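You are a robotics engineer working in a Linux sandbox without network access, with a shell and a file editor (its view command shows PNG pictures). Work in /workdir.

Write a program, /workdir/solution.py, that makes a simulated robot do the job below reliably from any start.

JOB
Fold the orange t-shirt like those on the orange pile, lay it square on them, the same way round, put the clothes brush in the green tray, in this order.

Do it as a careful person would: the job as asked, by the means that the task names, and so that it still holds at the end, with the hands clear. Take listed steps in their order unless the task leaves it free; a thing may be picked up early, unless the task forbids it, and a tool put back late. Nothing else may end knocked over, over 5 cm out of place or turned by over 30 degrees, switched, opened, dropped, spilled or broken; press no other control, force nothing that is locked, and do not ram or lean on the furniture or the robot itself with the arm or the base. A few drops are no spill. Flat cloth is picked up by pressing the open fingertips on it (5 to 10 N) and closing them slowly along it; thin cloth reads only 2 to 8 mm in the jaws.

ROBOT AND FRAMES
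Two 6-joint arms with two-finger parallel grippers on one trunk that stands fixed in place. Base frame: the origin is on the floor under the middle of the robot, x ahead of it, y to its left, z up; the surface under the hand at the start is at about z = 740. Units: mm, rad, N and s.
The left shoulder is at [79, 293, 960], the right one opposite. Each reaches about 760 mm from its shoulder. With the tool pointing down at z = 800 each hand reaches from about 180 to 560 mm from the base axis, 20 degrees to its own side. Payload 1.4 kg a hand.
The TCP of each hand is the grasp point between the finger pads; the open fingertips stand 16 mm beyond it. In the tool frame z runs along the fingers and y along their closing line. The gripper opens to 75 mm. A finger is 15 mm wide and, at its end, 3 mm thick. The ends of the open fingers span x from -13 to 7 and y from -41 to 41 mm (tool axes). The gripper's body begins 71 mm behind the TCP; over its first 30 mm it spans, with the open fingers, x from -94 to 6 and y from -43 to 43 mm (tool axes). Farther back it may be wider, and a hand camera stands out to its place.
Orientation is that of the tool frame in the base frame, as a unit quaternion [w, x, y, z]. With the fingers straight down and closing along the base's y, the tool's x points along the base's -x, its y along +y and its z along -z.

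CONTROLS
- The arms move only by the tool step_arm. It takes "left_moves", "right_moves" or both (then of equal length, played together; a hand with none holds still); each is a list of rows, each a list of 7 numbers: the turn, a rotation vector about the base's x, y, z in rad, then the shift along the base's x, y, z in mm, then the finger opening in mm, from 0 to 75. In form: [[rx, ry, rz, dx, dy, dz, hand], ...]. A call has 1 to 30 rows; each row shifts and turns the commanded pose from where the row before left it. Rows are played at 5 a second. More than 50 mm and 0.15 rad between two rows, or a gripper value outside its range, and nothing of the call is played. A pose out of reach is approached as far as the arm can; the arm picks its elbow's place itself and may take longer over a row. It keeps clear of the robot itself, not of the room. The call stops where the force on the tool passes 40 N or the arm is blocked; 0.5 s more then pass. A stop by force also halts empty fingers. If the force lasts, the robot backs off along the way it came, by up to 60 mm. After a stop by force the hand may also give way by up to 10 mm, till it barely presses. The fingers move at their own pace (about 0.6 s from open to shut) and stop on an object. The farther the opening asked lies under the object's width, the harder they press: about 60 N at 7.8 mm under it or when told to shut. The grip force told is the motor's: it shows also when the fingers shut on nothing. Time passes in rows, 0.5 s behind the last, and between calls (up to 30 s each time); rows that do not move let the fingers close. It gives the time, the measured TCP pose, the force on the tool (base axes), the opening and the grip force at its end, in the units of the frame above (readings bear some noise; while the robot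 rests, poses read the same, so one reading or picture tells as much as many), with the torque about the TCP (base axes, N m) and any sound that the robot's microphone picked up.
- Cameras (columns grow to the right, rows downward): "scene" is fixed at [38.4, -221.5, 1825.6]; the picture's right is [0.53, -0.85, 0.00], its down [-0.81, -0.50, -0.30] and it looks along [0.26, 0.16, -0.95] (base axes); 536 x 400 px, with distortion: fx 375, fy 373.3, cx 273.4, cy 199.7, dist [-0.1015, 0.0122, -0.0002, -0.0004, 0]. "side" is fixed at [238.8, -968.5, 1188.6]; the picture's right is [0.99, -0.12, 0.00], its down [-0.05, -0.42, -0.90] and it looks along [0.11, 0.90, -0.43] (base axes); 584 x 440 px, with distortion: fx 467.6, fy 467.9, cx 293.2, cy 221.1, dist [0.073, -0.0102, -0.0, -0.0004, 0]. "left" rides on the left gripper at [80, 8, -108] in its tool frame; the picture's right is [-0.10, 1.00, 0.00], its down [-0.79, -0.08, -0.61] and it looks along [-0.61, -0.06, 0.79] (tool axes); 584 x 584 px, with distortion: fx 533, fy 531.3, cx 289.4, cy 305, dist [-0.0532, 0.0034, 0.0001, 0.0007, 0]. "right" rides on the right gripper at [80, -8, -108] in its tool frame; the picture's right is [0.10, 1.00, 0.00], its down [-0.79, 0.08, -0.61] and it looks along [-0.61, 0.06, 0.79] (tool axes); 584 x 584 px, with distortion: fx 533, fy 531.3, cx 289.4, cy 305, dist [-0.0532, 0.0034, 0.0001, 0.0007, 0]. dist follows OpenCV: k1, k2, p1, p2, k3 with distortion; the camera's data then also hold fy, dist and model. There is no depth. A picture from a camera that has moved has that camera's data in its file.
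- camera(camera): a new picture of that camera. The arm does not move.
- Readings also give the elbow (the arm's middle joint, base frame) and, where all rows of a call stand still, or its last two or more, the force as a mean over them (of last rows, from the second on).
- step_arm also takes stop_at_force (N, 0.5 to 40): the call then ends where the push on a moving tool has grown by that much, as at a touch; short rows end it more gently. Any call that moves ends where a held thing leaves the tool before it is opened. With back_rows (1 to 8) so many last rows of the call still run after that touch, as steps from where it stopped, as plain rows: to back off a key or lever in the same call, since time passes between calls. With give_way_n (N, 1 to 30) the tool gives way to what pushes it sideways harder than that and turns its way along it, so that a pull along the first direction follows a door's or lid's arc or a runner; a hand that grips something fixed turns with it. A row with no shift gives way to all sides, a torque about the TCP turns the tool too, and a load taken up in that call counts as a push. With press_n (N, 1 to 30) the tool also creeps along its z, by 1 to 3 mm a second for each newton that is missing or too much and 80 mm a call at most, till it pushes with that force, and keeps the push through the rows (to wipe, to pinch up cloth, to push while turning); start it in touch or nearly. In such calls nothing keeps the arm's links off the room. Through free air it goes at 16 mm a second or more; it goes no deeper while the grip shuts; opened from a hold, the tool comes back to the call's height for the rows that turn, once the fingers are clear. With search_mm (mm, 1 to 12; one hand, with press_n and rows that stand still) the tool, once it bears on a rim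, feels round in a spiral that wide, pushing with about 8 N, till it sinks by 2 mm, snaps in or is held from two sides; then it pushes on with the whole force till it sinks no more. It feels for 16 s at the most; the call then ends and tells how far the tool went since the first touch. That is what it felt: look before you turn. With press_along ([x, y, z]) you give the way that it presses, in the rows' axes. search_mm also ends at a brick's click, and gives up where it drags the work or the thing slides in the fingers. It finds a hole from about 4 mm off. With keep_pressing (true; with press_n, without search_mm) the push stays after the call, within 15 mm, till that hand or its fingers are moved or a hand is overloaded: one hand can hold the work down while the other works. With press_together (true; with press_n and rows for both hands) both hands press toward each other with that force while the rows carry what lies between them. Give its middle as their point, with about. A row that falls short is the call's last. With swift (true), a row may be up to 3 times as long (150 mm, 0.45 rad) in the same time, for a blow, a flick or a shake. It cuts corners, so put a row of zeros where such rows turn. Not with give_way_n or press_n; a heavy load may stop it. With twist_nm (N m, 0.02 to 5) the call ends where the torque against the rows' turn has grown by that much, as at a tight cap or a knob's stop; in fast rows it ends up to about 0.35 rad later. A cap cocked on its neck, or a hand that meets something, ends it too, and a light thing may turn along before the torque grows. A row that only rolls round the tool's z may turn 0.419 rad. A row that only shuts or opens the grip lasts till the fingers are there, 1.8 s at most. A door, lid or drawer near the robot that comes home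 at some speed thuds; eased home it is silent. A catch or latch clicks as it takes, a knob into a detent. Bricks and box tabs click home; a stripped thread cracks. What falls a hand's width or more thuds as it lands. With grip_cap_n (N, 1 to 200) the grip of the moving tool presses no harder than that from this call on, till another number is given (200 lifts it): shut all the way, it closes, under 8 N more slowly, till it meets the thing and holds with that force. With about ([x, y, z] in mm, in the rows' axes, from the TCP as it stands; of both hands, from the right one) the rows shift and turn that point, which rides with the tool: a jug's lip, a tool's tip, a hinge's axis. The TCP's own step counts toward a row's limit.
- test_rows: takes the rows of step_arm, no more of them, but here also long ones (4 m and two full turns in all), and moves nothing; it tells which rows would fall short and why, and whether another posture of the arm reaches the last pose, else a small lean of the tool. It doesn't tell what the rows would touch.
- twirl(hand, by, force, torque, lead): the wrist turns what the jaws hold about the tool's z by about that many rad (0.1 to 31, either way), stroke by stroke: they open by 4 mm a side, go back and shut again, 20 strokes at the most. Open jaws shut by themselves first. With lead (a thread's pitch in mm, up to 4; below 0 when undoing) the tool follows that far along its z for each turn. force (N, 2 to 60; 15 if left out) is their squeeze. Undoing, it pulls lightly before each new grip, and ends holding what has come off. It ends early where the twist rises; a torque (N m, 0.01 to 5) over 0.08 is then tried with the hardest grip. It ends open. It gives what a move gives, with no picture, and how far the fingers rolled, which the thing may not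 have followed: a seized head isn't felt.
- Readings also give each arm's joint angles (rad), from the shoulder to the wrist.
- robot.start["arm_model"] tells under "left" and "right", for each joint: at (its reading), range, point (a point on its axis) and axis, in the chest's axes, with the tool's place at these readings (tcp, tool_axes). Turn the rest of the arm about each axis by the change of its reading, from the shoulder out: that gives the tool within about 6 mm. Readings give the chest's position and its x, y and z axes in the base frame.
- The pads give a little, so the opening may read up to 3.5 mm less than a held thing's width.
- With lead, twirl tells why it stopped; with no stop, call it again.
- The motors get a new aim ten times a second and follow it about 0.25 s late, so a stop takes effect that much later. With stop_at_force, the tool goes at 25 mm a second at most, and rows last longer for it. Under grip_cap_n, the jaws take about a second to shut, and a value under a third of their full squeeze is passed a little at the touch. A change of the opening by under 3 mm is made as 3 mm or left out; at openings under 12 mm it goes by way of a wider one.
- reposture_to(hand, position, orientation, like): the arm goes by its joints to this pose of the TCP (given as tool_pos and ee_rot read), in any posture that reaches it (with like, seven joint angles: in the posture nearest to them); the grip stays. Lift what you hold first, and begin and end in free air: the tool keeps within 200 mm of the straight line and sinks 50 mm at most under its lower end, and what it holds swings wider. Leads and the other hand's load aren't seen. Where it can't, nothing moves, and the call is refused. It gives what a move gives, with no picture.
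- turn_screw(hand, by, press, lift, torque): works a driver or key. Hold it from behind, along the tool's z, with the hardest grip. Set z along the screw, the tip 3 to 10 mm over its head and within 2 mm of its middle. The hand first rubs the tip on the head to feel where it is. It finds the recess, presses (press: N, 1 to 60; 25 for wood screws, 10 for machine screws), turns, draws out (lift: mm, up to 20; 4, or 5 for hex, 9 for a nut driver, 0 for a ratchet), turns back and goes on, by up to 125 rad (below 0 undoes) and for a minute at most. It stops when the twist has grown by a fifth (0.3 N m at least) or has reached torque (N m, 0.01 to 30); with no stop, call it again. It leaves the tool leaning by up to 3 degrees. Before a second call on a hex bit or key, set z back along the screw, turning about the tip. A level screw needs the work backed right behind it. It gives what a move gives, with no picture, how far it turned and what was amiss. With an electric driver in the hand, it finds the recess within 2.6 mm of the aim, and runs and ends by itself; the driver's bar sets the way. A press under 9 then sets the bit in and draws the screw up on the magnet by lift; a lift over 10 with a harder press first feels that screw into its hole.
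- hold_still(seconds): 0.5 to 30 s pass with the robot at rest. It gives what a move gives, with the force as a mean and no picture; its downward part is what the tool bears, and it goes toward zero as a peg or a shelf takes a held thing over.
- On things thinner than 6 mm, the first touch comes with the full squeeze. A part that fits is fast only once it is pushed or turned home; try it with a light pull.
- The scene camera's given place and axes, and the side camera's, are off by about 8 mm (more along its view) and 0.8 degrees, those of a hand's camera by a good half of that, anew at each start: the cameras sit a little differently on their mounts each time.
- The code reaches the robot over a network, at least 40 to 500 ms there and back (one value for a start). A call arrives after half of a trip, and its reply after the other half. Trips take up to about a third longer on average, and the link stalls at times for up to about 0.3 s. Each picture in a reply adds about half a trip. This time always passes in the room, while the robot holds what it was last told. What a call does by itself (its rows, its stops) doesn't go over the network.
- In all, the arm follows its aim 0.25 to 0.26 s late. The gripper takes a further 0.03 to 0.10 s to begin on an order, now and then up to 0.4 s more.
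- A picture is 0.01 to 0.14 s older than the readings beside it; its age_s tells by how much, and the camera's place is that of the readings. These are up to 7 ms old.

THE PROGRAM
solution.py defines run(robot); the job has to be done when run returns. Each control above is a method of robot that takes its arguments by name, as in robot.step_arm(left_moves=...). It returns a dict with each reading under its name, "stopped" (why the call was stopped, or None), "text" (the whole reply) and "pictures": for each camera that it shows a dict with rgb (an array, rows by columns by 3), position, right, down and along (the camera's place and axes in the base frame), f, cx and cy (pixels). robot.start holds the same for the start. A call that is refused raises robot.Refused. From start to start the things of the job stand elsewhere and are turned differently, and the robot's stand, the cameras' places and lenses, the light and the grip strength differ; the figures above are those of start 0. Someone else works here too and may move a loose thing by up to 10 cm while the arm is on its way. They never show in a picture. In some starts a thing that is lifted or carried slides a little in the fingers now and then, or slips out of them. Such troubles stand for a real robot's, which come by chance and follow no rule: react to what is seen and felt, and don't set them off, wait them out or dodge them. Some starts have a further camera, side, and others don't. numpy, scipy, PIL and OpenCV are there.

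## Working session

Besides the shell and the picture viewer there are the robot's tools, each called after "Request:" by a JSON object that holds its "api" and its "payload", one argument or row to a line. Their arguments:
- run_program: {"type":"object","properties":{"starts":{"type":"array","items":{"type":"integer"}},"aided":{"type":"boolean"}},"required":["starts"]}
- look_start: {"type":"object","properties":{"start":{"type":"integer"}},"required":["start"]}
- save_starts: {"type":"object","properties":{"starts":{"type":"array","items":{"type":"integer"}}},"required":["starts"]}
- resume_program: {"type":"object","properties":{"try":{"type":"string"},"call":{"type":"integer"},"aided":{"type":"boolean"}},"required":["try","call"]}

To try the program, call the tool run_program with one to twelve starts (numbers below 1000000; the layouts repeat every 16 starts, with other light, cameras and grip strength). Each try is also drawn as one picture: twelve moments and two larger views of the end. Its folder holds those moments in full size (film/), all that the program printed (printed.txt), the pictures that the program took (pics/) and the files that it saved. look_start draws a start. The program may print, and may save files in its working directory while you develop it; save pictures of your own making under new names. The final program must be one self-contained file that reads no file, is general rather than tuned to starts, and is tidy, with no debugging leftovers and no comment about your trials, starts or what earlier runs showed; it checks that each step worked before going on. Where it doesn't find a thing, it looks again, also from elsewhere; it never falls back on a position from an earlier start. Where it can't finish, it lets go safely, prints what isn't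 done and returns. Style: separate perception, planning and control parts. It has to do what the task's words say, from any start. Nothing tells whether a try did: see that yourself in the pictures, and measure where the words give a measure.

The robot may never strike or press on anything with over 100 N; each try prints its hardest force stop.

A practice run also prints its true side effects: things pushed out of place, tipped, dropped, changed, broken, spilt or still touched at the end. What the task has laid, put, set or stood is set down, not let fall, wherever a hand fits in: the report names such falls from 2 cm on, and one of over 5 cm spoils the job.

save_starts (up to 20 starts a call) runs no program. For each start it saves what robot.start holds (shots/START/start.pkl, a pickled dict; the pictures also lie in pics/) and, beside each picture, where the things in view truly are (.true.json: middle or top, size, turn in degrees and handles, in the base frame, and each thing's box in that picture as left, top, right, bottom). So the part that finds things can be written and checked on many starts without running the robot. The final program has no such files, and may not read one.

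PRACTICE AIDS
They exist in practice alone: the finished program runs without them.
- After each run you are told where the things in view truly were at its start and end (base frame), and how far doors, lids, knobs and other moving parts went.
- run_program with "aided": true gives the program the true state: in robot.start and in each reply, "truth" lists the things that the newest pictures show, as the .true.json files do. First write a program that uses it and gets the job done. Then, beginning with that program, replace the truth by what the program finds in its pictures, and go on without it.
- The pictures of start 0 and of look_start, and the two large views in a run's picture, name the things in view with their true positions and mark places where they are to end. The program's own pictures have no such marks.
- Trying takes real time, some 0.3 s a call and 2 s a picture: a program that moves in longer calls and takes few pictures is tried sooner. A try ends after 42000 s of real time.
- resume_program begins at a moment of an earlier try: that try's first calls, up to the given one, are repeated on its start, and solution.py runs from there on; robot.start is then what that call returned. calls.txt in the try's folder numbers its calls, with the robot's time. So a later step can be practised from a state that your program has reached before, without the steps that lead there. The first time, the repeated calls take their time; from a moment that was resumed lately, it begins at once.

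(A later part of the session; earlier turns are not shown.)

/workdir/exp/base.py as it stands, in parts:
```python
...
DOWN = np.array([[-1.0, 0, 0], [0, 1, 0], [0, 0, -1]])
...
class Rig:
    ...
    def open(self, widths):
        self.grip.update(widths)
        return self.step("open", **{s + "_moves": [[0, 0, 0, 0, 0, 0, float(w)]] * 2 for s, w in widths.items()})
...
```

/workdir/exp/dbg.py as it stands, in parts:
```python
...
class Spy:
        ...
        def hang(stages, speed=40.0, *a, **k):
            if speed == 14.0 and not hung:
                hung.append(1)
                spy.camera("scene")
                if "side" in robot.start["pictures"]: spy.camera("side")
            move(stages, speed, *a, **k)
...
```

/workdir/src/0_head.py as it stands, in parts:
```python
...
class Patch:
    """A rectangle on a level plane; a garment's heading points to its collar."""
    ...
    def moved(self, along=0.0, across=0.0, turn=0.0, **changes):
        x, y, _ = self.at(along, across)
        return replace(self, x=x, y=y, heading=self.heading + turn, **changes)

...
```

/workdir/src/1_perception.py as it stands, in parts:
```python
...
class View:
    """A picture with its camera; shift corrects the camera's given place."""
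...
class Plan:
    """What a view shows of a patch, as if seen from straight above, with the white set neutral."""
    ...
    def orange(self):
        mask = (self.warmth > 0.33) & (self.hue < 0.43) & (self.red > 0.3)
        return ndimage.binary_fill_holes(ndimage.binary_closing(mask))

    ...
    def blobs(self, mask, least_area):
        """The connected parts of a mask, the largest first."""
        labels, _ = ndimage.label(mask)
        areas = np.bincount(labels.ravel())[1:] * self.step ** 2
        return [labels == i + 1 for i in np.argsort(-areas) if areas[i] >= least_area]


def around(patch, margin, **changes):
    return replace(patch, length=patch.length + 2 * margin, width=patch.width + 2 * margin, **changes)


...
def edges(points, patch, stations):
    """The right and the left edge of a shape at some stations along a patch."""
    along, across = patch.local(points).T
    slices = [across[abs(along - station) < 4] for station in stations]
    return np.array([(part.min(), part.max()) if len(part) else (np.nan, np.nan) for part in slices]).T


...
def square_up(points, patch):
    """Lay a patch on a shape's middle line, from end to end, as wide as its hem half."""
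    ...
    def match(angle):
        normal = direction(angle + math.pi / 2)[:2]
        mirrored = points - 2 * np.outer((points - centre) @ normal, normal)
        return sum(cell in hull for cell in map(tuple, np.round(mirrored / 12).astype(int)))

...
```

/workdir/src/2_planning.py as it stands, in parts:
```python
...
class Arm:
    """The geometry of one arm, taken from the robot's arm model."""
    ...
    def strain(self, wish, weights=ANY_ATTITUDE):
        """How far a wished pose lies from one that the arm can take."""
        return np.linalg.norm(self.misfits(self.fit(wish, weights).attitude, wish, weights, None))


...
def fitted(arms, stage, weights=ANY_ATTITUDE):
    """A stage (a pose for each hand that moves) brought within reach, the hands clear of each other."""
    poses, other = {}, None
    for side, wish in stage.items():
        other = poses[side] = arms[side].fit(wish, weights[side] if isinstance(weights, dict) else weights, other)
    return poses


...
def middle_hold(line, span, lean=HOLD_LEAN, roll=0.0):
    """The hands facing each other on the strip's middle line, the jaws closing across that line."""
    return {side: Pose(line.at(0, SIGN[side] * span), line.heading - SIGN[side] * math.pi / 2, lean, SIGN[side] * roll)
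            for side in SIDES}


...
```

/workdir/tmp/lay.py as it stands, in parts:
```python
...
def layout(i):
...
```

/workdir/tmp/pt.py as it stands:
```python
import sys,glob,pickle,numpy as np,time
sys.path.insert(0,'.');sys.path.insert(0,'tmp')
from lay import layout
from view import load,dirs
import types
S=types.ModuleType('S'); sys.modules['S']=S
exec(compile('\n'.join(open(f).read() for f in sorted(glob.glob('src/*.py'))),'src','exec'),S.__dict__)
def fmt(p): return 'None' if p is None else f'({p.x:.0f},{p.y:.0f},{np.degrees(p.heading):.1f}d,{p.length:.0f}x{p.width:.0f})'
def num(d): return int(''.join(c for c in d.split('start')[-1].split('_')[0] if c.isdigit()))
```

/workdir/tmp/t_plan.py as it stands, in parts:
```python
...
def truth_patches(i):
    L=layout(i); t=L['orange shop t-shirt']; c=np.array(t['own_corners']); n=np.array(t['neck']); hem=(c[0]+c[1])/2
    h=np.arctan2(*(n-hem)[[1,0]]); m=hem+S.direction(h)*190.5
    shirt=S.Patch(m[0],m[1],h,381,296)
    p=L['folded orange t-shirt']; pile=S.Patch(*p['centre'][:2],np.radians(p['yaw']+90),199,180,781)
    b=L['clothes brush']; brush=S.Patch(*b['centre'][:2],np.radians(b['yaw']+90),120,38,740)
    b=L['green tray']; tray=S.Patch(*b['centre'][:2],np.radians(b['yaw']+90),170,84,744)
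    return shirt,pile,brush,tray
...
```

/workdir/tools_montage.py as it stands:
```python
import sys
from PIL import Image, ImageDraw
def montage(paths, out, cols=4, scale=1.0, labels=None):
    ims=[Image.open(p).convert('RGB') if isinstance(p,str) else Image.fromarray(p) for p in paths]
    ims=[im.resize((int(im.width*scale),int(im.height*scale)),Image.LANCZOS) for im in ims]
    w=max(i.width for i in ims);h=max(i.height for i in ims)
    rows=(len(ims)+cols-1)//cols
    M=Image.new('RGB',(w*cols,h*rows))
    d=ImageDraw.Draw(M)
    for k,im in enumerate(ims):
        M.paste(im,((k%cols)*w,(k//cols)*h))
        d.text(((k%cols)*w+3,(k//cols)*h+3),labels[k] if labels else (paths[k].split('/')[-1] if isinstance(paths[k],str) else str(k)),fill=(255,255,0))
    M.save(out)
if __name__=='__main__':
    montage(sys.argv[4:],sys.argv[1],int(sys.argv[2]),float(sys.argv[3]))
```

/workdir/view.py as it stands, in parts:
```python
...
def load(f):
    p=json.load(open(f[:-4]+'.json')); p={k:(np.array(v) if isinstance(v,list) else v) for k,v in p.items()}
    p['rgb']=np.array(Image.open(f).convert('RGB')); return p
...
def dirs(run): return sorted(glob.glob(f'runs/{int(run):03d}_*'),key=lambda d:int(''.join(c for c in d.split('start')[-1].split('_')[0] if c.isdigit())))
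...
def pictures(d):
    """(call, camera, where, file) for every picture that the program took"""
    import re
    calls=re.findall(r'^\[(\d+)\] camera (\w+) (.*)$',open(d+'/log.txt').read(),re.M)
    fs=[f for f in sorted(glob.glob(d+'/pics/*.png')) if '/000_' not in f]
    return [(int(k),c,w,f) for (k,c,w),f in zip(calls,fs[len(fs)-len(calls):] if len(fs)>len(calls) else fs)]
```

```bash
cd /workdir
cat > tmp/l4.py <<'E'
from t_plan import *
for i in map(int,sys.argv[1:]):
    st=pickle.load(open(f'shots/{i}/start.pkl','rb'))
    arms={s:S.Arm(st['arm_model'][s],np.array(st['chest position'])) for s in S.SIDES}
    shirt,pile,brush,tray=truth_patches(i); print(i,fmt(pile))
    for aim in (10,40):
      for along in (150,130,110,90,70,50,30,-78):
        start=pile.moved(along,19-0.7*aim,aim/210,z=964 if along>0 else 800)
        hold=S.middle_hold(start,48,S.HOLD_LEAN+S.HANG_LEAN*(1 if along>0 else .35),S.LAY_ROLL)
        out=[]
        for w in (S.STEADY_LEAN,(0.5,1.0,1.0),(1,.5,1)):
            p=S.fitted(arms,hold,w); out.append(' '.join(str(np.degrees(p[s].attitude-hold[s].attitude).round().astype(int)) for s in p)+f' {arms["left"].strain(hold["left"],w):.2f}')
        print(aim,along,' | '.join(out))
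E
python3 tmp/l4.py 4 6 15; grep -h "haul<lay" runs/025_start{81,86,95,93}/log.txt | cut -c1-200
```

```text
4 (478,-362,5.0d,199x180)
10 150 [31 40 47] [-15  -7 -19] 5.99 | [33 41 24] [-28  -1  -6] 6.09 | [34 41 22] [-13 -20 -14] 6.09
10 130 [30 39 47] [-17  -5 -14] 3.58 | [32 41 22] [-26  -2  -5] 3.67 | [32 41 19] [ -8 -23 -12] 3.67
10 110 [26 37 47] [-14 -12 -10] 1.39 | [31 40 17] [-23  -2  -5] 1.45 | [31 41 12] [ -4 -29  -8] 1.40
10 90 [ 5 16 47] [-16 -10  -5] 0.44 | [24 31  4] [-21  -2  -4] 0.59 | [19 35  4] [ -5 -29  -4] 0.45
10 70 [-1  7 41] [-17 -11  -2] 0.31 | [18 23  5] [-21  -3  -2] 0.44 | [10 29  4] [ -7 -28  -1] 0.31
10 50 [ 0  6 31] [-19  -9   0] 0.24 | [13 18  5] [-22  -3   0] 0.34 | [ 5 23  3] [-10 -23   0] 0.22
10 30 [ 0  6 24] [-18 -11   2] 0.19 | [10 14  5] [-23  -4   1] 0.27 | [ 3 17  2] [-10 -24   1] 0.16
10 -78 [0 3 7] [-13  -9  24] 0.07 | [-1  5  2] [-21  -4   1] 0.09 | [0 5 0] [ -9 -22   1] 0.05
40 150 [22 41 47] [-23  -9 -22] 8.57 | [24 41 22] [-38  -2  -8] 8.68 | [24 41 20] [-23 -15 -19] 8.68
40 130 [21 40 47] [-23 -12 -17] 6.20 | [23 41 21] [-36  -2  -8] 6.32 | [23 41 18] [-11 -34 -14] 6.30
40 110 [20 40 47] [-23 -14 -12] 3.91 | [22 41 19] [-33  -3  -7] 4.03 | [22 41 14] [-15 -29 -11] 4.01
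40 90 [17 39 47] [-24 -14  -8] 1.76 | [21 41 16] [-31  -3  -6] 1.87 | [21 41 11] [-13 -33  -6] 1.81
40 70 [ 2 23 47] [-24 -15  -4] 0.53 | [17 34  3] [-30  -4  -3] 0.62 | [13 37  3] [-14 -32  -2] 0.40
40 50 [-4 11 42] [-24 -16  -2] 0.36 | [11 25  4] [-31  -4  -1] 0.46 | [ 5 28  2] [-15 -33   0] 0.26
40 30 [-2 10 31] [-19 -28   1] 0.29 | [ 7 20  4] [-32  -5   1] 0.36 | [ 2 22  2] [-15 -33   2] 0.19
40 -78 [-3  9 11] [-18 -12  33] 0.18 | [-5 10  3] [-30  -5   1] 0.19 | [ 0 11  1] [-14 -31   2] 0.10
6 (495,-268,-8.0d,199x180)
10 150 [47 38 47] [ -3  -1 -14] 2.07 | [51 40 23] [-13   0  -3] 2.07 | [50 40 25] [-8 -6 -8] 2.11
10 130 [20 14 47] [ -2  -1 -11] 0.55 | [42 30  6] [-9  0 -2] 0.64 | [36 35  8] [-5 -5 -5] 0.72
10 110 [ 3  1 42] [-1 -1 -7] 0.30 | [32 20  8] [-6  0 -1] 0.47 | [23 29  8] [-3 -4 -3] 0.50
10 90 [ 3  2 32] [-1  0 -4] 0.23 | [25 14  7] [-3  0  0] 0.35 | [15 24  7] [-1 -2 -1] 0.36
10 70 [ 2  2 24] [ 0  0 -1] 0.18 | [19 10  6] [-1  0  0] 0.26 | [ 9 20  5] [-1 -1  0] 0.25
10 50 [ 2  2 17] [-1  0  0] 0.12 | [14  6  4] [-1  0  0] 0.18 | [ 5 15  4] [ 0 -1  0] 0.17
10 30 [ 1  1 10] [-1 -1  0] 0.08 | [9 3 3] [-1  0  0] 0.11 | [3 9 2] [-1 -1  0] 0.10
10 -78 [0 0 0] [0 0 0] 0.00 | [0 0 0] [0 0 0] 0.00 | [0 0 0] [0 0 0] 0.00
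40 150 [38 39 47] [ -9  -2 -22] 3.26 | [41 41 24] [-22   0  -5] 3.33 | [41 41 21] [-10 -16 -13] 3.34
40 130 [26 28 47] [ -8  -4 -16] 0.79 | [39 38  5] [-19  -1  -4] 0.77 | [37 39  7] [-10 -12 -10] 0.76
40 110 [ 1  3 44] [-10  -2 -10] 0.32 | [27 24  6] [-16  -1  -3] 0.49 | [19 31  6] [ -7 -13  -8] 0.44
40 90 [ 2  4 32] [-7 -6 -7] 0.24 | [20 17  6] [-12  -1  -2] 0.36 | [10 25  5] [ -5 -11  -6] 0.29
40 70 [ 1  3 23] [-8 -5 -3] 0.17 | [15 11  5] [-11  -1  -1] 0.25 | [ 5 19  3] [ -5 -10  -3] 0.19
40 50 [ 1  3 15] [-8 -5  0] 0.12 | [10  7  4] [-10  -2   0] 0.17 | [ 3 12  2] [ -5 -11  -1] 0.12
40 30 [1 2 8] [-8 -6  2] 0.06 | [6 4 2] [-11  -2   0] 0.09 | [1 7 1] [ -5 -12   0] 0.07
40 -78 [0 0 0] [-3 -2  3] 0.00 | [0 0 0] [-4 -1  0] 0.00 | [0 0 0] [-2 -4  0] 0.00
15 (395,-363,1.0d,199x180)
10 150 [ 0  5 46] [-14  -9  -2] 0.33 | [23 26  5] [-18  -2  -1] 0.50 | [15 31  4] [-12 -13  -2] 0.39
10 130 [ 0  5 35] [-15  -9   1] 0.26 | [17 19  6] [-19  -3   0] 0.38 | [ 8 26  4] [ -9 -20   1] 0.27
10 110 [ 1  5 26] [-16 -10   3] 0.20 | [13 15  5] [-20  -3   0] 0.29 | [ 4 20  3] [ -9 -21   1] 0.19
10 90 [ 1  4 19] [-19  -6   6] 0.15 | [ 9 11  4] [-21  -3   0] 0.22 | [ 2 15  2] [ -9 -22   1] 0.14
10 70 [ 1  3 13] [-17 -11   6] 0.11 | [6 7 3] [-24  -1   1] 0.15 | [ 1 10  1] [-10 -24   1] 0.09
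10 50 [0 2 8] [-18 -12   8] 0.07 | [4 4 2] [-24  -4   1] 0.09 | [1 6 1] [-10 -25   1] 0.05
10 30 [0 1 3] [-18 -13  10] 0.03 | [2 2 1] [-27  -2   2] 0.04 | [0 3 0] [-10 -27   1] 0.02
10 -78 [0 0 0] [-11 -10  33] 0.00 | [0 0 0] [-25  -5   1] 0.00 | [0 0 0] [ -9 -26   2] 0.00
40 150 [11 30 47] [-22 -14  -3] 0.70 | [23 39  4] [-28  -3  -3] 0.74 | [22 40  5] [-13 -29  -2] 0.56
40 130 [-3 10 45] [-22 -15  -1] 0.36 | [15 27  4] [-28  -4   0] 0.49 | [ 8 30  3] [-13 -30   0] 0.30
40 110 [-2  9 33] [-23 -14   1] 0.28 | [10 20  4] [-29  -4   1] 0.37 | [ 3 23  2] [-14 -30   1] 0.21
40 90 [-1  8 25] [-24 -15   3] 0.22 | [ 7 15  4] [-30  -5   1] 0.28 | [ 2 17  1] [-14 -32   2] 0.16
40 70 [-1  7 18] [-24 -15   5] 0.17 | [ 4 12  3] [-32  -5   1] 0.21 | [ 1 13  1] [-14 -33   2] 0.11
40 50 [ 0  5 12] [-25 -17   7] 0.12 | [2 8 2] [-33  -5   1] 0.15 | [0 9 1] [-15 -34   2] 0.08
40 30 [0 4 7] [-25 -18   8] 0.08 | [1 5 2] [-34  -6   1] 0.10 | [0 6 0] [-15 -36   2] 0.05
40 -78 [0 1 1] [-14 -12  44] 0.02 | [-1  1  0] [-34  -7   2] 0.02 | [0 1 0] [-14 -33   5] 0.01
[75] haul<lay_on_pile<inspect<stack_shirt t=169.0 cpu=0.1 | l14 [482 116 998] [-108   58   16] F=[-2 -5 -2] w=6.9 | r14 [444  25 995] [69 58  0] F=[ 3  4 -2] w=7.2
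[76] haul<lay_on_pile<inspect<stack_shirt t=174.1 cpu=0.4 | l21 [ 542 -204 1006] [-80  61  27] F=[-1 -2  2] w=6.8 | r21 [ 553 -298  992] [ 88  54 -21] F=[-6  7 -2] w=7.2
[77] haul<lay_on_pile<inspect<stack_shirt t=179.7 cpu=0.0 | l25 [ 339 -241  810] [-79  45  20] F=[0 1 2] w=7.0 | r25 [ 353 -332  799] [91 35 -2] F=[ 5  0 -1] w=7.2
[79] haul<lay_on_pile<inspect<stack_shirt t=184.8 cpu=0.4 | l21 [ 535 -208  992] [-78  60  26] F=[ 3 -5 -1] w=6.9 | r21 [ 557 -301  991] [ 90  50 -22] F=[-2  3 -1] w=7.0
[80] haul<lay_on_pile<inspect<stack_shirt t=190.2 cpu=0.0 | l24 [ 336 -238  811] [-77  44  19] F=[ 1 -2  2] w=6.9 | r24 [ 359 -327  802] [93 35 -1] F=[ 3  1 -1] w=7.0
[82] haul<lay_on_pile<inspect<stack_shirt t=195.0 cpu=0.4 | l19 [ 539 -202  994] [-81  59  26] F=[ 5 -8  1] w=6.8 | r19 [ 556 -296  991] [ 89  53 -22] F=[2 2 0] w=6.9
[83] haul<lay_on_pile<inspect<stack_shirt t=200.3 cpu=0.0 | l24 [ 339 -240  810] [-80  44  19] F=[-1  3  3] w=6.9 | r24 [ 357 -329  803] [91 36 -4] F=[ 3  0 -1] w=6.9
[77] haul<lay_on_pile<inspect<stack_shirt t=227.5 cpu=0.1 | l15 [534 114 997] [-99  58  11] F=[ 9 -3  3] w=5.4 | r15 [500  -7 992] [75 58  0] F=[ 0  4 -3] w=6.6
[78] haul<lay_on_pile<inspect<stack_shirt t=232.9 cpu=0.4 | l21 [ 627 -209  998] [-83  66  65] F=[-6  3 -1] w=5.1 | r21 [ 607 -332  994] [ 80  59 -28] F=[-5  5 -2] w=6.6
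[79] haul<lay_on_pile<inspect<stack_shirt t=238.6 cpu=0.0 | l24 [ 436 -183  806] [-96  42  21] F=[ 4 -5 -1] w=5.1 | r24 [ 418 -310  799] [ 85  43 -19] F=[ 3 -1  0] w=6.3
[81] haul<lay_on_pile<inspect<stack_shirt t=244.6 cpu=0.3 | l21 [ 626 -204  993] [-87  62  62] F=[ 6 -7  0] w=5.1 | r21 [ 613 -326  992] [ 80  58 -28] F=[-4  4 -2] w=6.6
[82] haul<lay_on_pile<inspect<stack_shirt t=250.2 cpu=0.0 | l24 [ 431 -186  808] [-98  43  20] F=[ 2 -3 -1] w=5.1 | r24 [ 409 -311  800] [ 83  43 -19] F=[ 4 -1 -2] w=6.3
[84] haul<lay_on_pile<inspect<stack_shirt t=256.0 cpu=0.3 | l20 [ 630 -198  995] [-88  62  63] F=[-2 -1 -1] w=5.1 | r20 [ 612 -319  992] [ 78  59 -24] F=[-3  3 -2] w=6.6
[85] haul<lay_on_pile<inspect<stack_shirt t=261.7 cpu=0.0 | l24 [ 439 -191  807] [-101   42   20] F=[ 5 -6 -2] w=4.8 | r24 [ 411 -314  800] [ 80  43 -19] F=[ 4 -1 -1] w=6.6
[74] haul<lay_on_pile<inspect<stack_shirt t=189.8 cpu=0.1 | l14 [467  19 993] [-108   55    4] F=[ 5 -1  0] w=7.2 | r14 [414 -73 991] [62 58  0] F=[ 1  1 -2] w=7.6
[75] haul<lay_on_pile<inspect<stack_shirt t=195.6 cpu=0.5 | l23 [ 520 -309  999] [-87  66  64] F=[-2  3  0] w=6.8 | r23 [ 524 -408  994] [ 77  49 -20] F=[-3  2 -1] w=7.2
[76] haul<lay_on_pile<inspect<stack_shirt t=201.0 cpu=0.0 | l24 [ 324 -327  813] [-85  44  20] F=[-2 10  2] w=6.8 | r24 [ 327 -420  800] [84 34 22] F=[ 1 -1  1] w=7.2
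[78] haul<lay_on_pile<inspect<stack_shirt t=206.8 cpu=0.5 | l22 [ 511 -316  984] [-84  70  63] F=[ 4 -7  0] w=6.4 | r22 [ 526 -414  993] [ 78  47 -21] F=[-4  3 -2] w=7.2
[79] haul<lay_on_pile<inspect<stack_shirt t=212.2 cpu=0.0 | l24 [ 316 -324  816] [-82  44  20] F=[ 3 -5  1] w=6.4 | r24 [ 327 -415  799] [87 33 25] F=[ 1 -1  1] w=7.2
[72] haul<lay_on_pile<inspect<stack_shirt t=186.1 cpu=0.1 | l15 [436 168 998] [-103   55   11] F=[ 1 -4 -1] w=7.0 | r15 [400  59 993] [65 58  0] F=[ 1  5 -3] w=6.6
[73] haul<lay_on_pile<inspect<stack_shirt t=191.1 cpu=0.2 | l21 [ 517 -154 1004] [-87  59  20] F=[-6 -1 -3] w=6.6 | r21 [ 521 -267  996] [ 88  58 -17] F=[-4  8 -3] w=6.2
[74] haul<lay_on_pile<inspect<stack_shirt t=196.8 cpu=0.0 | l25 [ 309 -168  807] [-85  44  18] F=[ 0 -1  1] w=7.0 | r25 [ 314 -279  796] [ 91  40 -15] F=[ 2  1 -1] w=6.2
```

```bash
cd /workdir && cat > tmp/ly2.py <<'E'
"""per lay: hands at start/end, neck, hem in the pile's frame"""
import re,ast
from pt import *
def I(a): return ','.join(f'{x:.0f}' for x in np.ravel(a))
for d in dirs(sys.argv[1]):
    n=num(d)
    if sys.argv[2:] and str(n) not in sys.argv[2].split(','): continue
    pl=layout(n%16)['folded orange t-shirt']; pc=np.array(pl['centre'][:2]); th=np.radians(pl['yaw']+90); F=np.array([[np.cos(th),np.sin(th)],[-np.sin(th),np.cos(th)]])
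    lines=open(d+'/log.txt').read().split('\n'); H=[]; tag=''
    print('==',n,n%16)
    for i,l in enumerate(lines):
        if l.startswith('   # '): tag=l[5:]
        m=re.findall(r'\| [lr]\d+ \[([-\d ]+)\] \[([-\d ]+)\]',l)
        if len(m)==2 and 'haul' in l: H.append(np.array([[*a.split(),*b.split()] for a,b in m],float))
        if re.match(r'\[\d+\] camera scene lay_on_pile',l) and lines[i+1].startswith('{') and H:
            t=ast.literal_eval(lines[i+1]); hem=(np.array(t['own_corners'])[:2,:2]-pc)@F.T; c=(np.array(t['corners'])[:,:2]-pc)@F.T
            def hands(h):
                p=(h[:,:2]-pc)@F.T; dd=p[0]-p[1]; return f'{I(p.mean(0))} s{np.linalg.norm(dd)/2:.0f} t{np.degrees(np.arctan2(-dd[0],dd[1])):.0f}'
            s=max(H[-4:],key=lambda h:((h[:,:2].mean(0)-pc)@F[0]) if abs((h[:,:2].mean(0)-pc)@F[1])<90 else -1e9)
            far=c[c[:,0]>0,1]; near=c[c[:,0]<0,1]
            print(f' {tag} start {hands(s)} L{I(s[0,3:]-[np.degrees(th)-90,0,0])} R{I(s[1,3:]-[np.degrees(th)+90,0,0])} end {hands(H[-1])} | neck {I(F@(np.array(t["neck"][:2])-pc))} hem {I(hem.mean(0))} far {I(np.sort(far)[::-1])} near {I(np.sort(near)[::-1])} o{t["lies_open"]} z{t["top_z"]:.0f}'); H=[]
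E
python3 tmp/ly2.py 025; python3 tmp/ly2.py 024 68,79,74,76
```

```text
== 81 1
  start 133,4 s47 t-0 L3,61,27 R-9,54,-21 end -71,-7 s46 t2 | neck 88,-11 hem 91,-3 far 93,-89 near 82,-77 o0.25 z823
  start 131,1 s48 t6 L5,60,26 R-7,50,-22 end -69,-3 s46 t7 | neck 92,2 hem 95,7 far 98,-80 near 84,-74 o0.25 z827
  start 133,6 s48 t3 L2,59,26 R-8,53,-22 end -69,-5 s45 t4 | neck 92,-7 hem 95,2 far 91,-83 near 83,-76 o0.25 z827
== 82 2
  start 137,-3 s47 t-5 L2,60,26 R-9,53,-19 end -67,-11 s43 t-2 | neck 85,-16 hem 94,15 far 95,-92 near 74,-73 o0.24 z828
  start 131,-9 s45 t6 L6,59,24 R-7,51,-20 end -67,-6 s42 t6 | neck 83,2 hem 92,27 far 107,-80 near 77,-70 o0.23 z831
== 83 3
  start 137,12 s57 t-5 L4,61,32 R-1,58,-33 end -67,10 s55 t-3 | neck 81,7 hem 80,25 far 94,-77 near 79,-69 o0.24 z841
  start 138,23 s55 t-8 L1,60,33 R-4,58,-29 end -71,4 s55 t-7 | neck 77,-0 hem 76,21 far 99,-85 near 74,-74 o0.25 z842
== 84 4
  start 79,1 s46 t4 L27,97,64 R-15,48,-26 end -73,-8 s45 t2 | neck 79,-36 hem 65,-28 far 70,-87 near 77,-75 o0.23 z822
  start 55,-17 s48 t14 L24,96,65 R-15,44,-23 end -77,-3 s43 t12 | neck 67,-32 hem 50,-57 far 73,-82 near 80,-72 o0.23 z825
  start 52,-16 s49 t15 L18,87,64 R-14,43,-19 end -73,0 s41 t11 | neck 76,-34 hem 48,-60 far 69,-84 near 81,-64 o0.24 z822
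  start 52,-22 s43 t16 L27,100,65 R-15,43,-24 end -77,2 s38 t13 | neck 75,-37 hem 51,-59 far 74,-87 near 78,-61 o0.24 z824
== 85 5
  start 138,8 s54 t-1 L4,62,34 R-12,52,-19 end -71,-0 s53 t2 | neck 74,8 hem 76,22 far 97,-87 near 66,-80 o0.23 z836
  start 133,8 s55 t-2 L3,60,28 R-11,50,-13 end -58,-3 s53 t-1 | neck 87,1 hem 93,18 far 97,-94 near 64,-82 o0.24 z839
== 86 6
  start 121,15 s62 t-1 L15,66,65 R-2,59,-28 end -70,12 s64 t-0 | neck 86,6 hem 64,10 far 79,-103 near 95,-70 o0.28 z830
  start 123,20 s61 t2 L11,62,62 R-2,58,-28 end -77,9 s63 t-2 | neck 75,7 hem 64,25 far 83,-105 near 94,-73 o0.27 z831
  start 123,27 s61 t-0 L10,62,63 R-4,59,-24 end -71,6 s63 t-5 | neck 80,-4 hem 72,24 far 104,-115 near 94,-76 o0.28 z831
== 87 7
  start 136,14 s62 t-3 L3,58,19 R-1,57,-18 end -75,3 s62 t2 | neck 69,15 hem 64,16 far 96,-68 near 82,-84 o0.25 z842
  start 137,18 s61 t0 L2,59,18 R0,58,-18 end -55,2 s63 t0 | neck 88,12 hem 85,16 far 103,-71 near 81,-86 o0.26 z838
  start 136,24 s62 t-1 L-1,59,18 R0,59,-18 end -56,-1 s62 t-1 | neck 90,5 hem 86,10 far 92,-82 near 79,-89 o0.25 z838
== 93 13
  start 131,8 s57 t1 L2,59,20 R-3,58,-17 end -77,-1 s56 t2 | neck 82,3 hem 76,-9 far 85,-82 near 78,-78 o0.24 z822
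== 94 14
  start 133,3 s50 t0 L2,59,20 R-4,55,-14 end -75,-6 s49 t4 | neck 81,-11 hem 86,-15 far 88,-86 near 80,-77 o0.24 z826
  start 129,-1 s52 t9 L5,58,17 R-3,52,-15 end -67,-3 s48 t6 | neck 90,-5 hem 96,-9 far 88,-93 near 83,-73 o0.25 z826
== 95 15
  start 127,2 s50 t1 L2,66,64 R-14,49,-20 end -70,-9 s47 t1 | neck 92,-21 hem 92,-3 far 95,-71 near 72,-75 o0.25 z828
  start 123,-4 s50 t8 L5,70,63 R-13,47,-21 end -74,-5 s46 t6 | neck 85,-2 hem 89,9 far 101,-95 near 75,-70 o0.25 z827
== 99 3
  start 143,18 s59 t-5 L5,60,33 R-1,58,-35 end -64,8 s58 t-3 | neck 82,19 hem 77,38 far 93,-70 near 83,-62 o0.24 z849
  start 141,26 s57 t-5 L2,59,32 R-2,58,-31 end -62,6 s57 t-4 | neck 83,13 hem 82,36 far 105,-80 near 75,-64 o0.24 z852
== 103 7
  start 137,11 s63 t-2 L2,58,19 R-1,57,-18 end -73,3 s63 t0 | neck 81,8 hem 73,13 far 98,-76 near 78,-82 o0.26 z836
== 68 4
  start 87,7 s45 t-1 L26,96,65 R-15,51,-25 end -67,-9 s43 t-2 | neck 88,-27 hem 78,-22 far 54,-93 near 73,-77 o0.23 z826
  start 70,-10 s48 t10 L23,94,65 R-15,46,-25 end -75,-3 s44 t7 | neck 82,-8 hem 71,-21 far 84,-80 near 81,-72 o0.24 z830
== 74 10
  start 129,10 s51 t-2 L4,63,64 R-7,56,-23 end -68,-6 s49 t3 | neck 87,-17 hem 76,10 far 74,-89 near 74,-81 o0.25 z827
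  start 122,10 s50 t-3 L3,60,57 R-6,54,-17 end -66,1 s49 t6 | neck 90,-3 hem 80,20 far 101,-77 near 79,-75 o0.25 z828
== 76 12
  start 126,12 s47 t3 L3,64,56 R-8,52,-24 end -72,-10 s44 t2 | neck 93,-12 hem 88,5 far 88,-102 near 73,-79 o0.26 z822
  start 123,6 s49 t7 L3,62,56 R-7,50,-25 end -77,-8 s46 t8 | neck 85,7 hem 83,11 far 99,-97 near 76,-79 o0.27 z825
  start 121,10 s49 t7 L3,62,55 R-7,51,-24 end -75,-8 s45 t3 | neck 87,-6 hem 86,5 far 94,-104 near 76,-79 o0.27 z825
== 79 15
  start 123,4 s46 t-2 L0,64,65 R-15,51,-19 end -67,-16 s43 t-2 | neck 93,-25 hem 94,-13 far 74,-100 near 69,-76 o0.24 z826
  start 118,-5 s46 t9 L4,70,63 R-14,48,-20 end -80,-12 s44 t7 | neck 77,-6 hem 82,1 far 93,-78 near 73,-73 o0.25 z828
  start 112,-8 s44 t4 L4,66,58 R-13,46,-14 end -77,-7 s40 t7 | neck 80,-7 hem 85,4 far 97,-90 near 74,-65 o0.25 z826
```

```bash
cd /workdir && sed -n '/inspect<stack_shirt/,$p' runs/025_start81/log.txt | grep -v "^{" | grep -n "brush\|tray" | cut -c1-200 | tail -62; cat tmp/hv.py tmp/br.py
```

```text
55:[105] camera scene find_brush<stow_brush
56:   brush [394.0, 5.0, 755.0] 91.0 0
57:   > find brush (396,2,768 0.0d 116x36)
58:[106] camera scene find_tray<stow_brush
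59:   brush [394.0, 5.0, 755.0] 91.0 0
60:   > find tray (449,-449,754 0.0d 166x86)
61:[107] travel<take_brush<carry_brush<stow_brush t=242.0 cpu=0.2 | r15 [374   9 812] [0 1 0] F=[0 0 2] w=74.6
62:[108] camera right hand_view<take_brush<carry_brush<stow_brush
63:   brush [451.0, -20.0, 755.0] 90.0 0
64:[109] take_brush<carry_brush<stow_brush t=243.1 cpu=0.0 | r2 [415  -4 783] [1 0 0] F=[-6 -4  0] w=74.6
65:[110] take_brush<carry_brush<stow_brush t=244.9 cpu=0.0 | r5 [415  -6 752] [2 0 0] F=[0 0 1] w=74.6
66:[111] grip<take_brush<carry_brush<stow_brush t=247.4 cpu=0.0 | r4 [414  -5 750] [2 0 0] F=[0 0 0] w=37.5
67:[112] carry_brush<stow_brush t=253.0 cpu=0.0 | r25 [ 450 -444  795] [0 0 0] F=[-1  1  2] w=37.5
68:[113] camera scene disturbed<carry_brush<stow_brush
69:   brush [493.0, -446.0, 805.0] 90.0 2
71:[114] camera right hand_view<carry_brush<stow_brush
72:   brush [493.0, -446.0, 805.0] 90.0 2
73:   > tray offset -1.5
74:[115] carry_brush<stow_brush t=255.2 cpu=0.1 | r5 [ 450 -445  761] [0 0 0] F=[-3  0  4] w=37.5
75:[116] grip<press<carry_brush<stow_brush t=257.1 cpu=0.0 | r7 [ 449 -445  758] [0 0 0] F=[-3  2  4] w=37.5
76:[117] grip<press<carry_brush<stow_brush t=258.3 cpu=0.0 | r3 [ 449 -445  757] [0 0 0] F=[-3  1  3] w=37.5
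77:[118] grip<carry_brush<stow_brush t=260.2 cpu=0.0 | r2 [ 450 -444  758] [0 0 0] F=[-1  0  0] w=51.5
78:[119] rise<carry_brush<stow_brush t=261.4 cpu=0.0 | r3 [ 448 -444  822] [0 0 0] F=[-3  1 -2] w=51.5
79:[120] travel<find_brush<stow_brush t=264.6 cpu=0.0 | l13 [258 335 959] [10  4  0] F=[ 3 -1  1] w=51.5 | r13 [ 265 -337  962] [-10   5   0] F=[ 3 -1  1] w=51.5
80:[121] camera scene find_brush<stow_brush
81:   brush [493.0, -444.0, 768.0] 89.0 9
82:   > find brush (491,-451,768 -4.4d 115x41)
83:[122] camera scene find_tray<stow_brush
84:   brush [493.0, -444.0, 768.0] 89.0 9
85:   > find tray (450,-449,754 0.0d 168x86)
86:[123] travel<take_brush<carry_brush<stow_brush t=268.2 cpu=0.2 | r13 [ 464 -444  811] [-5  0  0] F=[2 0 1] w=75.0
87:[124] camera right hand_view<take_brush<carry_brush<stow_brush
88:   brush [493.0, -444.0, 768.0] 89.0 9
89:[125] take_brush<carry_brush<stow_brush t=269.3 cpu=0.0 | r2 [ 500 -444  785] [0 5 0] F=[ 4 -2  0] w=75.0
90:[126] take_brush<carry_brush<stow_brush t=271.2 cpu=0.0 | r5 [ 500 -446  758] [ 0  5 -1] F=[ 3  1 15] w=74.8
91:[127] grip<take_brush<carry_brush<stow_brush t=273.8 cpu=0.0 | r4 [ 501 -453  758] [ 0  5 -2] F=[-4  1 13] w=37.5
92:[128] carry_brush<stow_brush t=276.9 cpu=0.0 | r13 [ 452 -439  786] [0 6 2] F=[-1  1  2] w=37.5
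93:[129] camera scene disturbed<carry_brush<stow_brush
94:   brush [442.0, -438.0, 794.0] 88.0 11
96:[130] travel<find_tray<carry_brush<stow_brush t=280.6 cpu=0.0 | l15 [263 336 960] [10  5  0] F=[ 2 -1  1] w=51.5 | r15 [ 164 -475  957] [-60   5   1] F=[ 0 -1 -2] w=37.5
97:[131] camera scene find_tray<carry_brush<stow_brush
98:   brush [161.0, -468.0, 965.0] 28.0 10
99:   > find tray (450,-438,754 0.0d 168x88)
100:[132] carry_brush<stow_brush t=284.5 cpu=0.1 | r16 [ 450 -435  797] [0 5 0] F=[ 2  0 -1] w=37.5
101:[133] camera scene disturbed<carry_brush<stow_brush
102:   brush [440.0, -435.0, 805.0] 89.0 9
104:[134] camera right hand_view<carry_brush<stow_brush
105:   brush [439.0, -434.0, 805.0] 89.0 9
106:   > tray offset -3.75
107:[135] carry_brush<stow_brush t=286.7 cpu=0.0 | r5 [ 451 -437  759] [0 5 0] F=[0 0 2] w=37.5
108:[136] grip<press<carry_brush<stow_brush t=288.6 cpu=0.0 | r7 [ 451 -436  757] [0 5 0] F=[-2  0  3] w=37.5
109:[137] grip<press<carry_brush<stow_brush t=289.8 cpu=0.0 | r3 [ 450 -437  756] [0 5 0] F=[0 0 4] w=37.5
110:[138] grip<carry_brush<stow_brush t=291.4 cpu=0.0 | r2 [ 450 -437  757] [0 5 0] F=[0 0 0] w=51.5
111:[139] rise<carry_brush<stow_brush t=292.5 cpu=0.0 | r3 [ 451 -436  822] [0 5 0] F=[ 1  0 -2] w=51.5
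112:[140] travel<find_brush<stow_brush t=295.6 cpu=0.0 | l13 [263 335 960] [10  5  0] F=[2 1 1] w=51.5 | r13 [ 263 -336  961] [-9  5  1] F=[2 0 1] w=51.5
113:[141] camera scene find_brush<stow_brush
114:   brush [438.0, -436.0, 759.0] 88.0 0
115:   > find brush (435,-439,768 0.0d 118x38)
116:[142] camera scene find_tray<stow_brush
117:   brush [438.0, -436.0, 759.0] 88.0 0
118:   > find tray (450,-439,754 0.0d 168x86)
120:   brush [438.0, -436.0, 759.0] 88.0 0
import sys,numpy as np,cv2
sys.path.insert(0,'.');sys.path.insert(0,'tmp')
from view import *
ims=[];lab=[]
for d in dirs(sys.argv[1]):
    n=d.split('start')[-1]
    if n not in sys.argv[2].split(','): continue
    for k,c,w,f in pictures(d):
        if c=='right' and 'brush' in w: ims.append(cv2.resize(load(f)['rgb'],(290,290))); lab.append(f'{n} {k}')
montage(ims,'tmp/a.png',6,1,lab)
import sys,re,ast,numpy as np
sys.path.insert(0,'.');sys.path.insert(0,'tmp')
from view import *
from lay import layout
def I(a): return ','.join(f'{x:.0f}' for x in np.ravel(a))
for run in sys.argv[1:]:
  for d in dirs(run):
    n=int(d.split('start')[-1]); Ly=layout(n%16); tr=[v for k,v in Ly.items() if 'tray' in k][0]
    L=open(d+'/log.txt').read().split('\n'); cal=[]; b=None; seen=None; hand=None; stop=''
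    for i,l in enumerate(L):
        m=re.match(r'   > touch_print (\w)\w+ (.*)',l)
        if m: cal.append(np.array(list(map(float,re.findall(r'-?[\d.]+',m[2])[3:5]))))
        if l.startswith('   brush'): b=np.array(list(map(float,re.findall(r'-?[\d.]+',l))))
        m=re.match(r'   > find tray \((.*?)\)',l)
        if m and hand is None: seen=np.array(list(map(float,re.findall(r'-?[\d.]+',m[1]))))
        m=re.match(r'\[\d+\] grip<carry_brush.*\| r\d+ \[([-\d ]+)\] \[([-\d ]+)\]',l)
        if m: hand=np.array(m[1].split(),float); att=m[2]
        if 'STOP' in l and 'carry_brush' in l: stop+=' '+re.search(r'STOP=(.{30})',l)[1]+re.search(r'\[[-\d ]+\] \[[-\d ]+\] F=\[[-\d ]+\]',l)[0]
    if hand is None or len(cal)<3: continue
    T=np.array(tr['centre'][:2])
    print(run,n,'brush-tray',I(b[:2]-T),f'z{b[2]:.0f} yaw{b[3]:.0f}','seen-tray',I(seen[:2]-T),'hand-brush',I(hand[:2]-b[:2]),'z',hand[2],att,'biasR',I((cal[1]-cal[2])/2),stop)
```

```bash
cd /workdir && cat > tmp/strips.py <<'E'
"""strips.py RUN [starts]: the strip before and after its slide, in its own frame; widths at five stations"""
import re,cv2,os
from pt import *
from view import pictures
from tools_montage import montage
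ims=[];lab=[]
for d in dirs(sys.argv[1]):
    n=num(d)
    if sys.argv[2:] and str(n) not in sys.argv[2].split(','): continue
    L=open(d+'/log.txt').read().split('\n'); P={k:f for k,c,w,f in pictures(d)}; last=None; out=[]; shift=np.zeros(3)
    for l in L:
        m=re.match(r'\[(\d+)\] camera scene',l)
        if m: last=int(m[1])
        m=re.match(r'   > touch_print (\w)\w+ (.*)',l)
        if m: shift=np.array(list(map(float,re.findall(r'-?[\d.]+',m[2])[3:5]))+[0])
        m=re.match(r'   > find shirt \((.*?)\)$',l.rstrip())
        if m:
            x,y,z,h,a,b=map(float,re.findall(r'-?[\d.]+',m[1]))
            if b<190 and last in P:
                v=S.View(load(P[last]),shift); p=S.Patch(x,y,np.radians(h),a,b)
                pl=S.Plan(v,S.around(p,45),1.5); blob=pl.blobs(pl.orange(),20000)[0]; pts=pl.points[blob]; p=S.square_up(pts,p)
                r,lf=S.edges(pts,p,np.array([-.42,-.25,0,.2,.36])*p.length); out.append(' '.join(f'{w:.0f}' for w in lf-r))
                pl=S.Plan(v,S.replace(p,length=430,width=230),1.5)
                ims.append((np.clip(np.dstack([pl.red,pl.green,pl.blue])[::-1,::-1],0,1)*240).astype(np.uint8).copy()); lab.append(str(n))
    print(n,n%16,' -> '.join(out))
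montage(ims,'tmp/a.png',int(os.environ.get('C',12)),1,lab)
E
python3 tmp/strips.py 024; python3 tmp/strips.py 025
```

```text
67 3 141 141 143 149 156 -> 144 140 140 147 156
68 4 156 153 155 149 152 -> 171 160 149 146 153
69 5 146 149 150 153 159 -> 164 156 150 150 158
71 7 146 147 149 149 156 -> 167 158 149 147 156
72 8 143 143 146 149 155 -> 146 143 143 147 158
73 9 165 162 153 149 147 -> 186 170 152 147 147
74 10 161 156 153 150 156 -> 165 159 150 147 158
75 11 149 146 146 146 150 -> 162 153 144 144 150
76 12 151 153 155 158 159 -> 188 164 153 155 158
77 13 150 149 146 140 147 -> 171 159 144 138 144
78 14 159 155 155 158 156 -> 167 161 156 156 161
79 15 155 153 153 156 155 -> 167 161 153 154 156
81 1 150 150 155 149 159 -> 153 153 150 150 161
82 2 149 150 152 152 153 -> 153 152 152 149 153
83 3 153 155 156 158 156 -> 171 167 150 152 155
84 4 147 146 147 150 156 -> 156 147 141 144 155
85 5 149 155 152 150 153 -> 164 158 152 149 153
86 6 161 156 150 144 145 -> 180 171 149 143 146
87 7 149 152 155 152 153 -> 180 171 158 150 150
93 13 146 146 141 138 146 -> 161 150 140 138 147
94 14 152 146 144 144 152 -> 162 152 143 141 150
95 15 147 152 153 153 164 -> 155 155 153 153 164
99 3 146 147 144 141 143 -> 168 161 144 140 146
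103 7 149 147 147 146 152 -> 165 159 147 147 152
```

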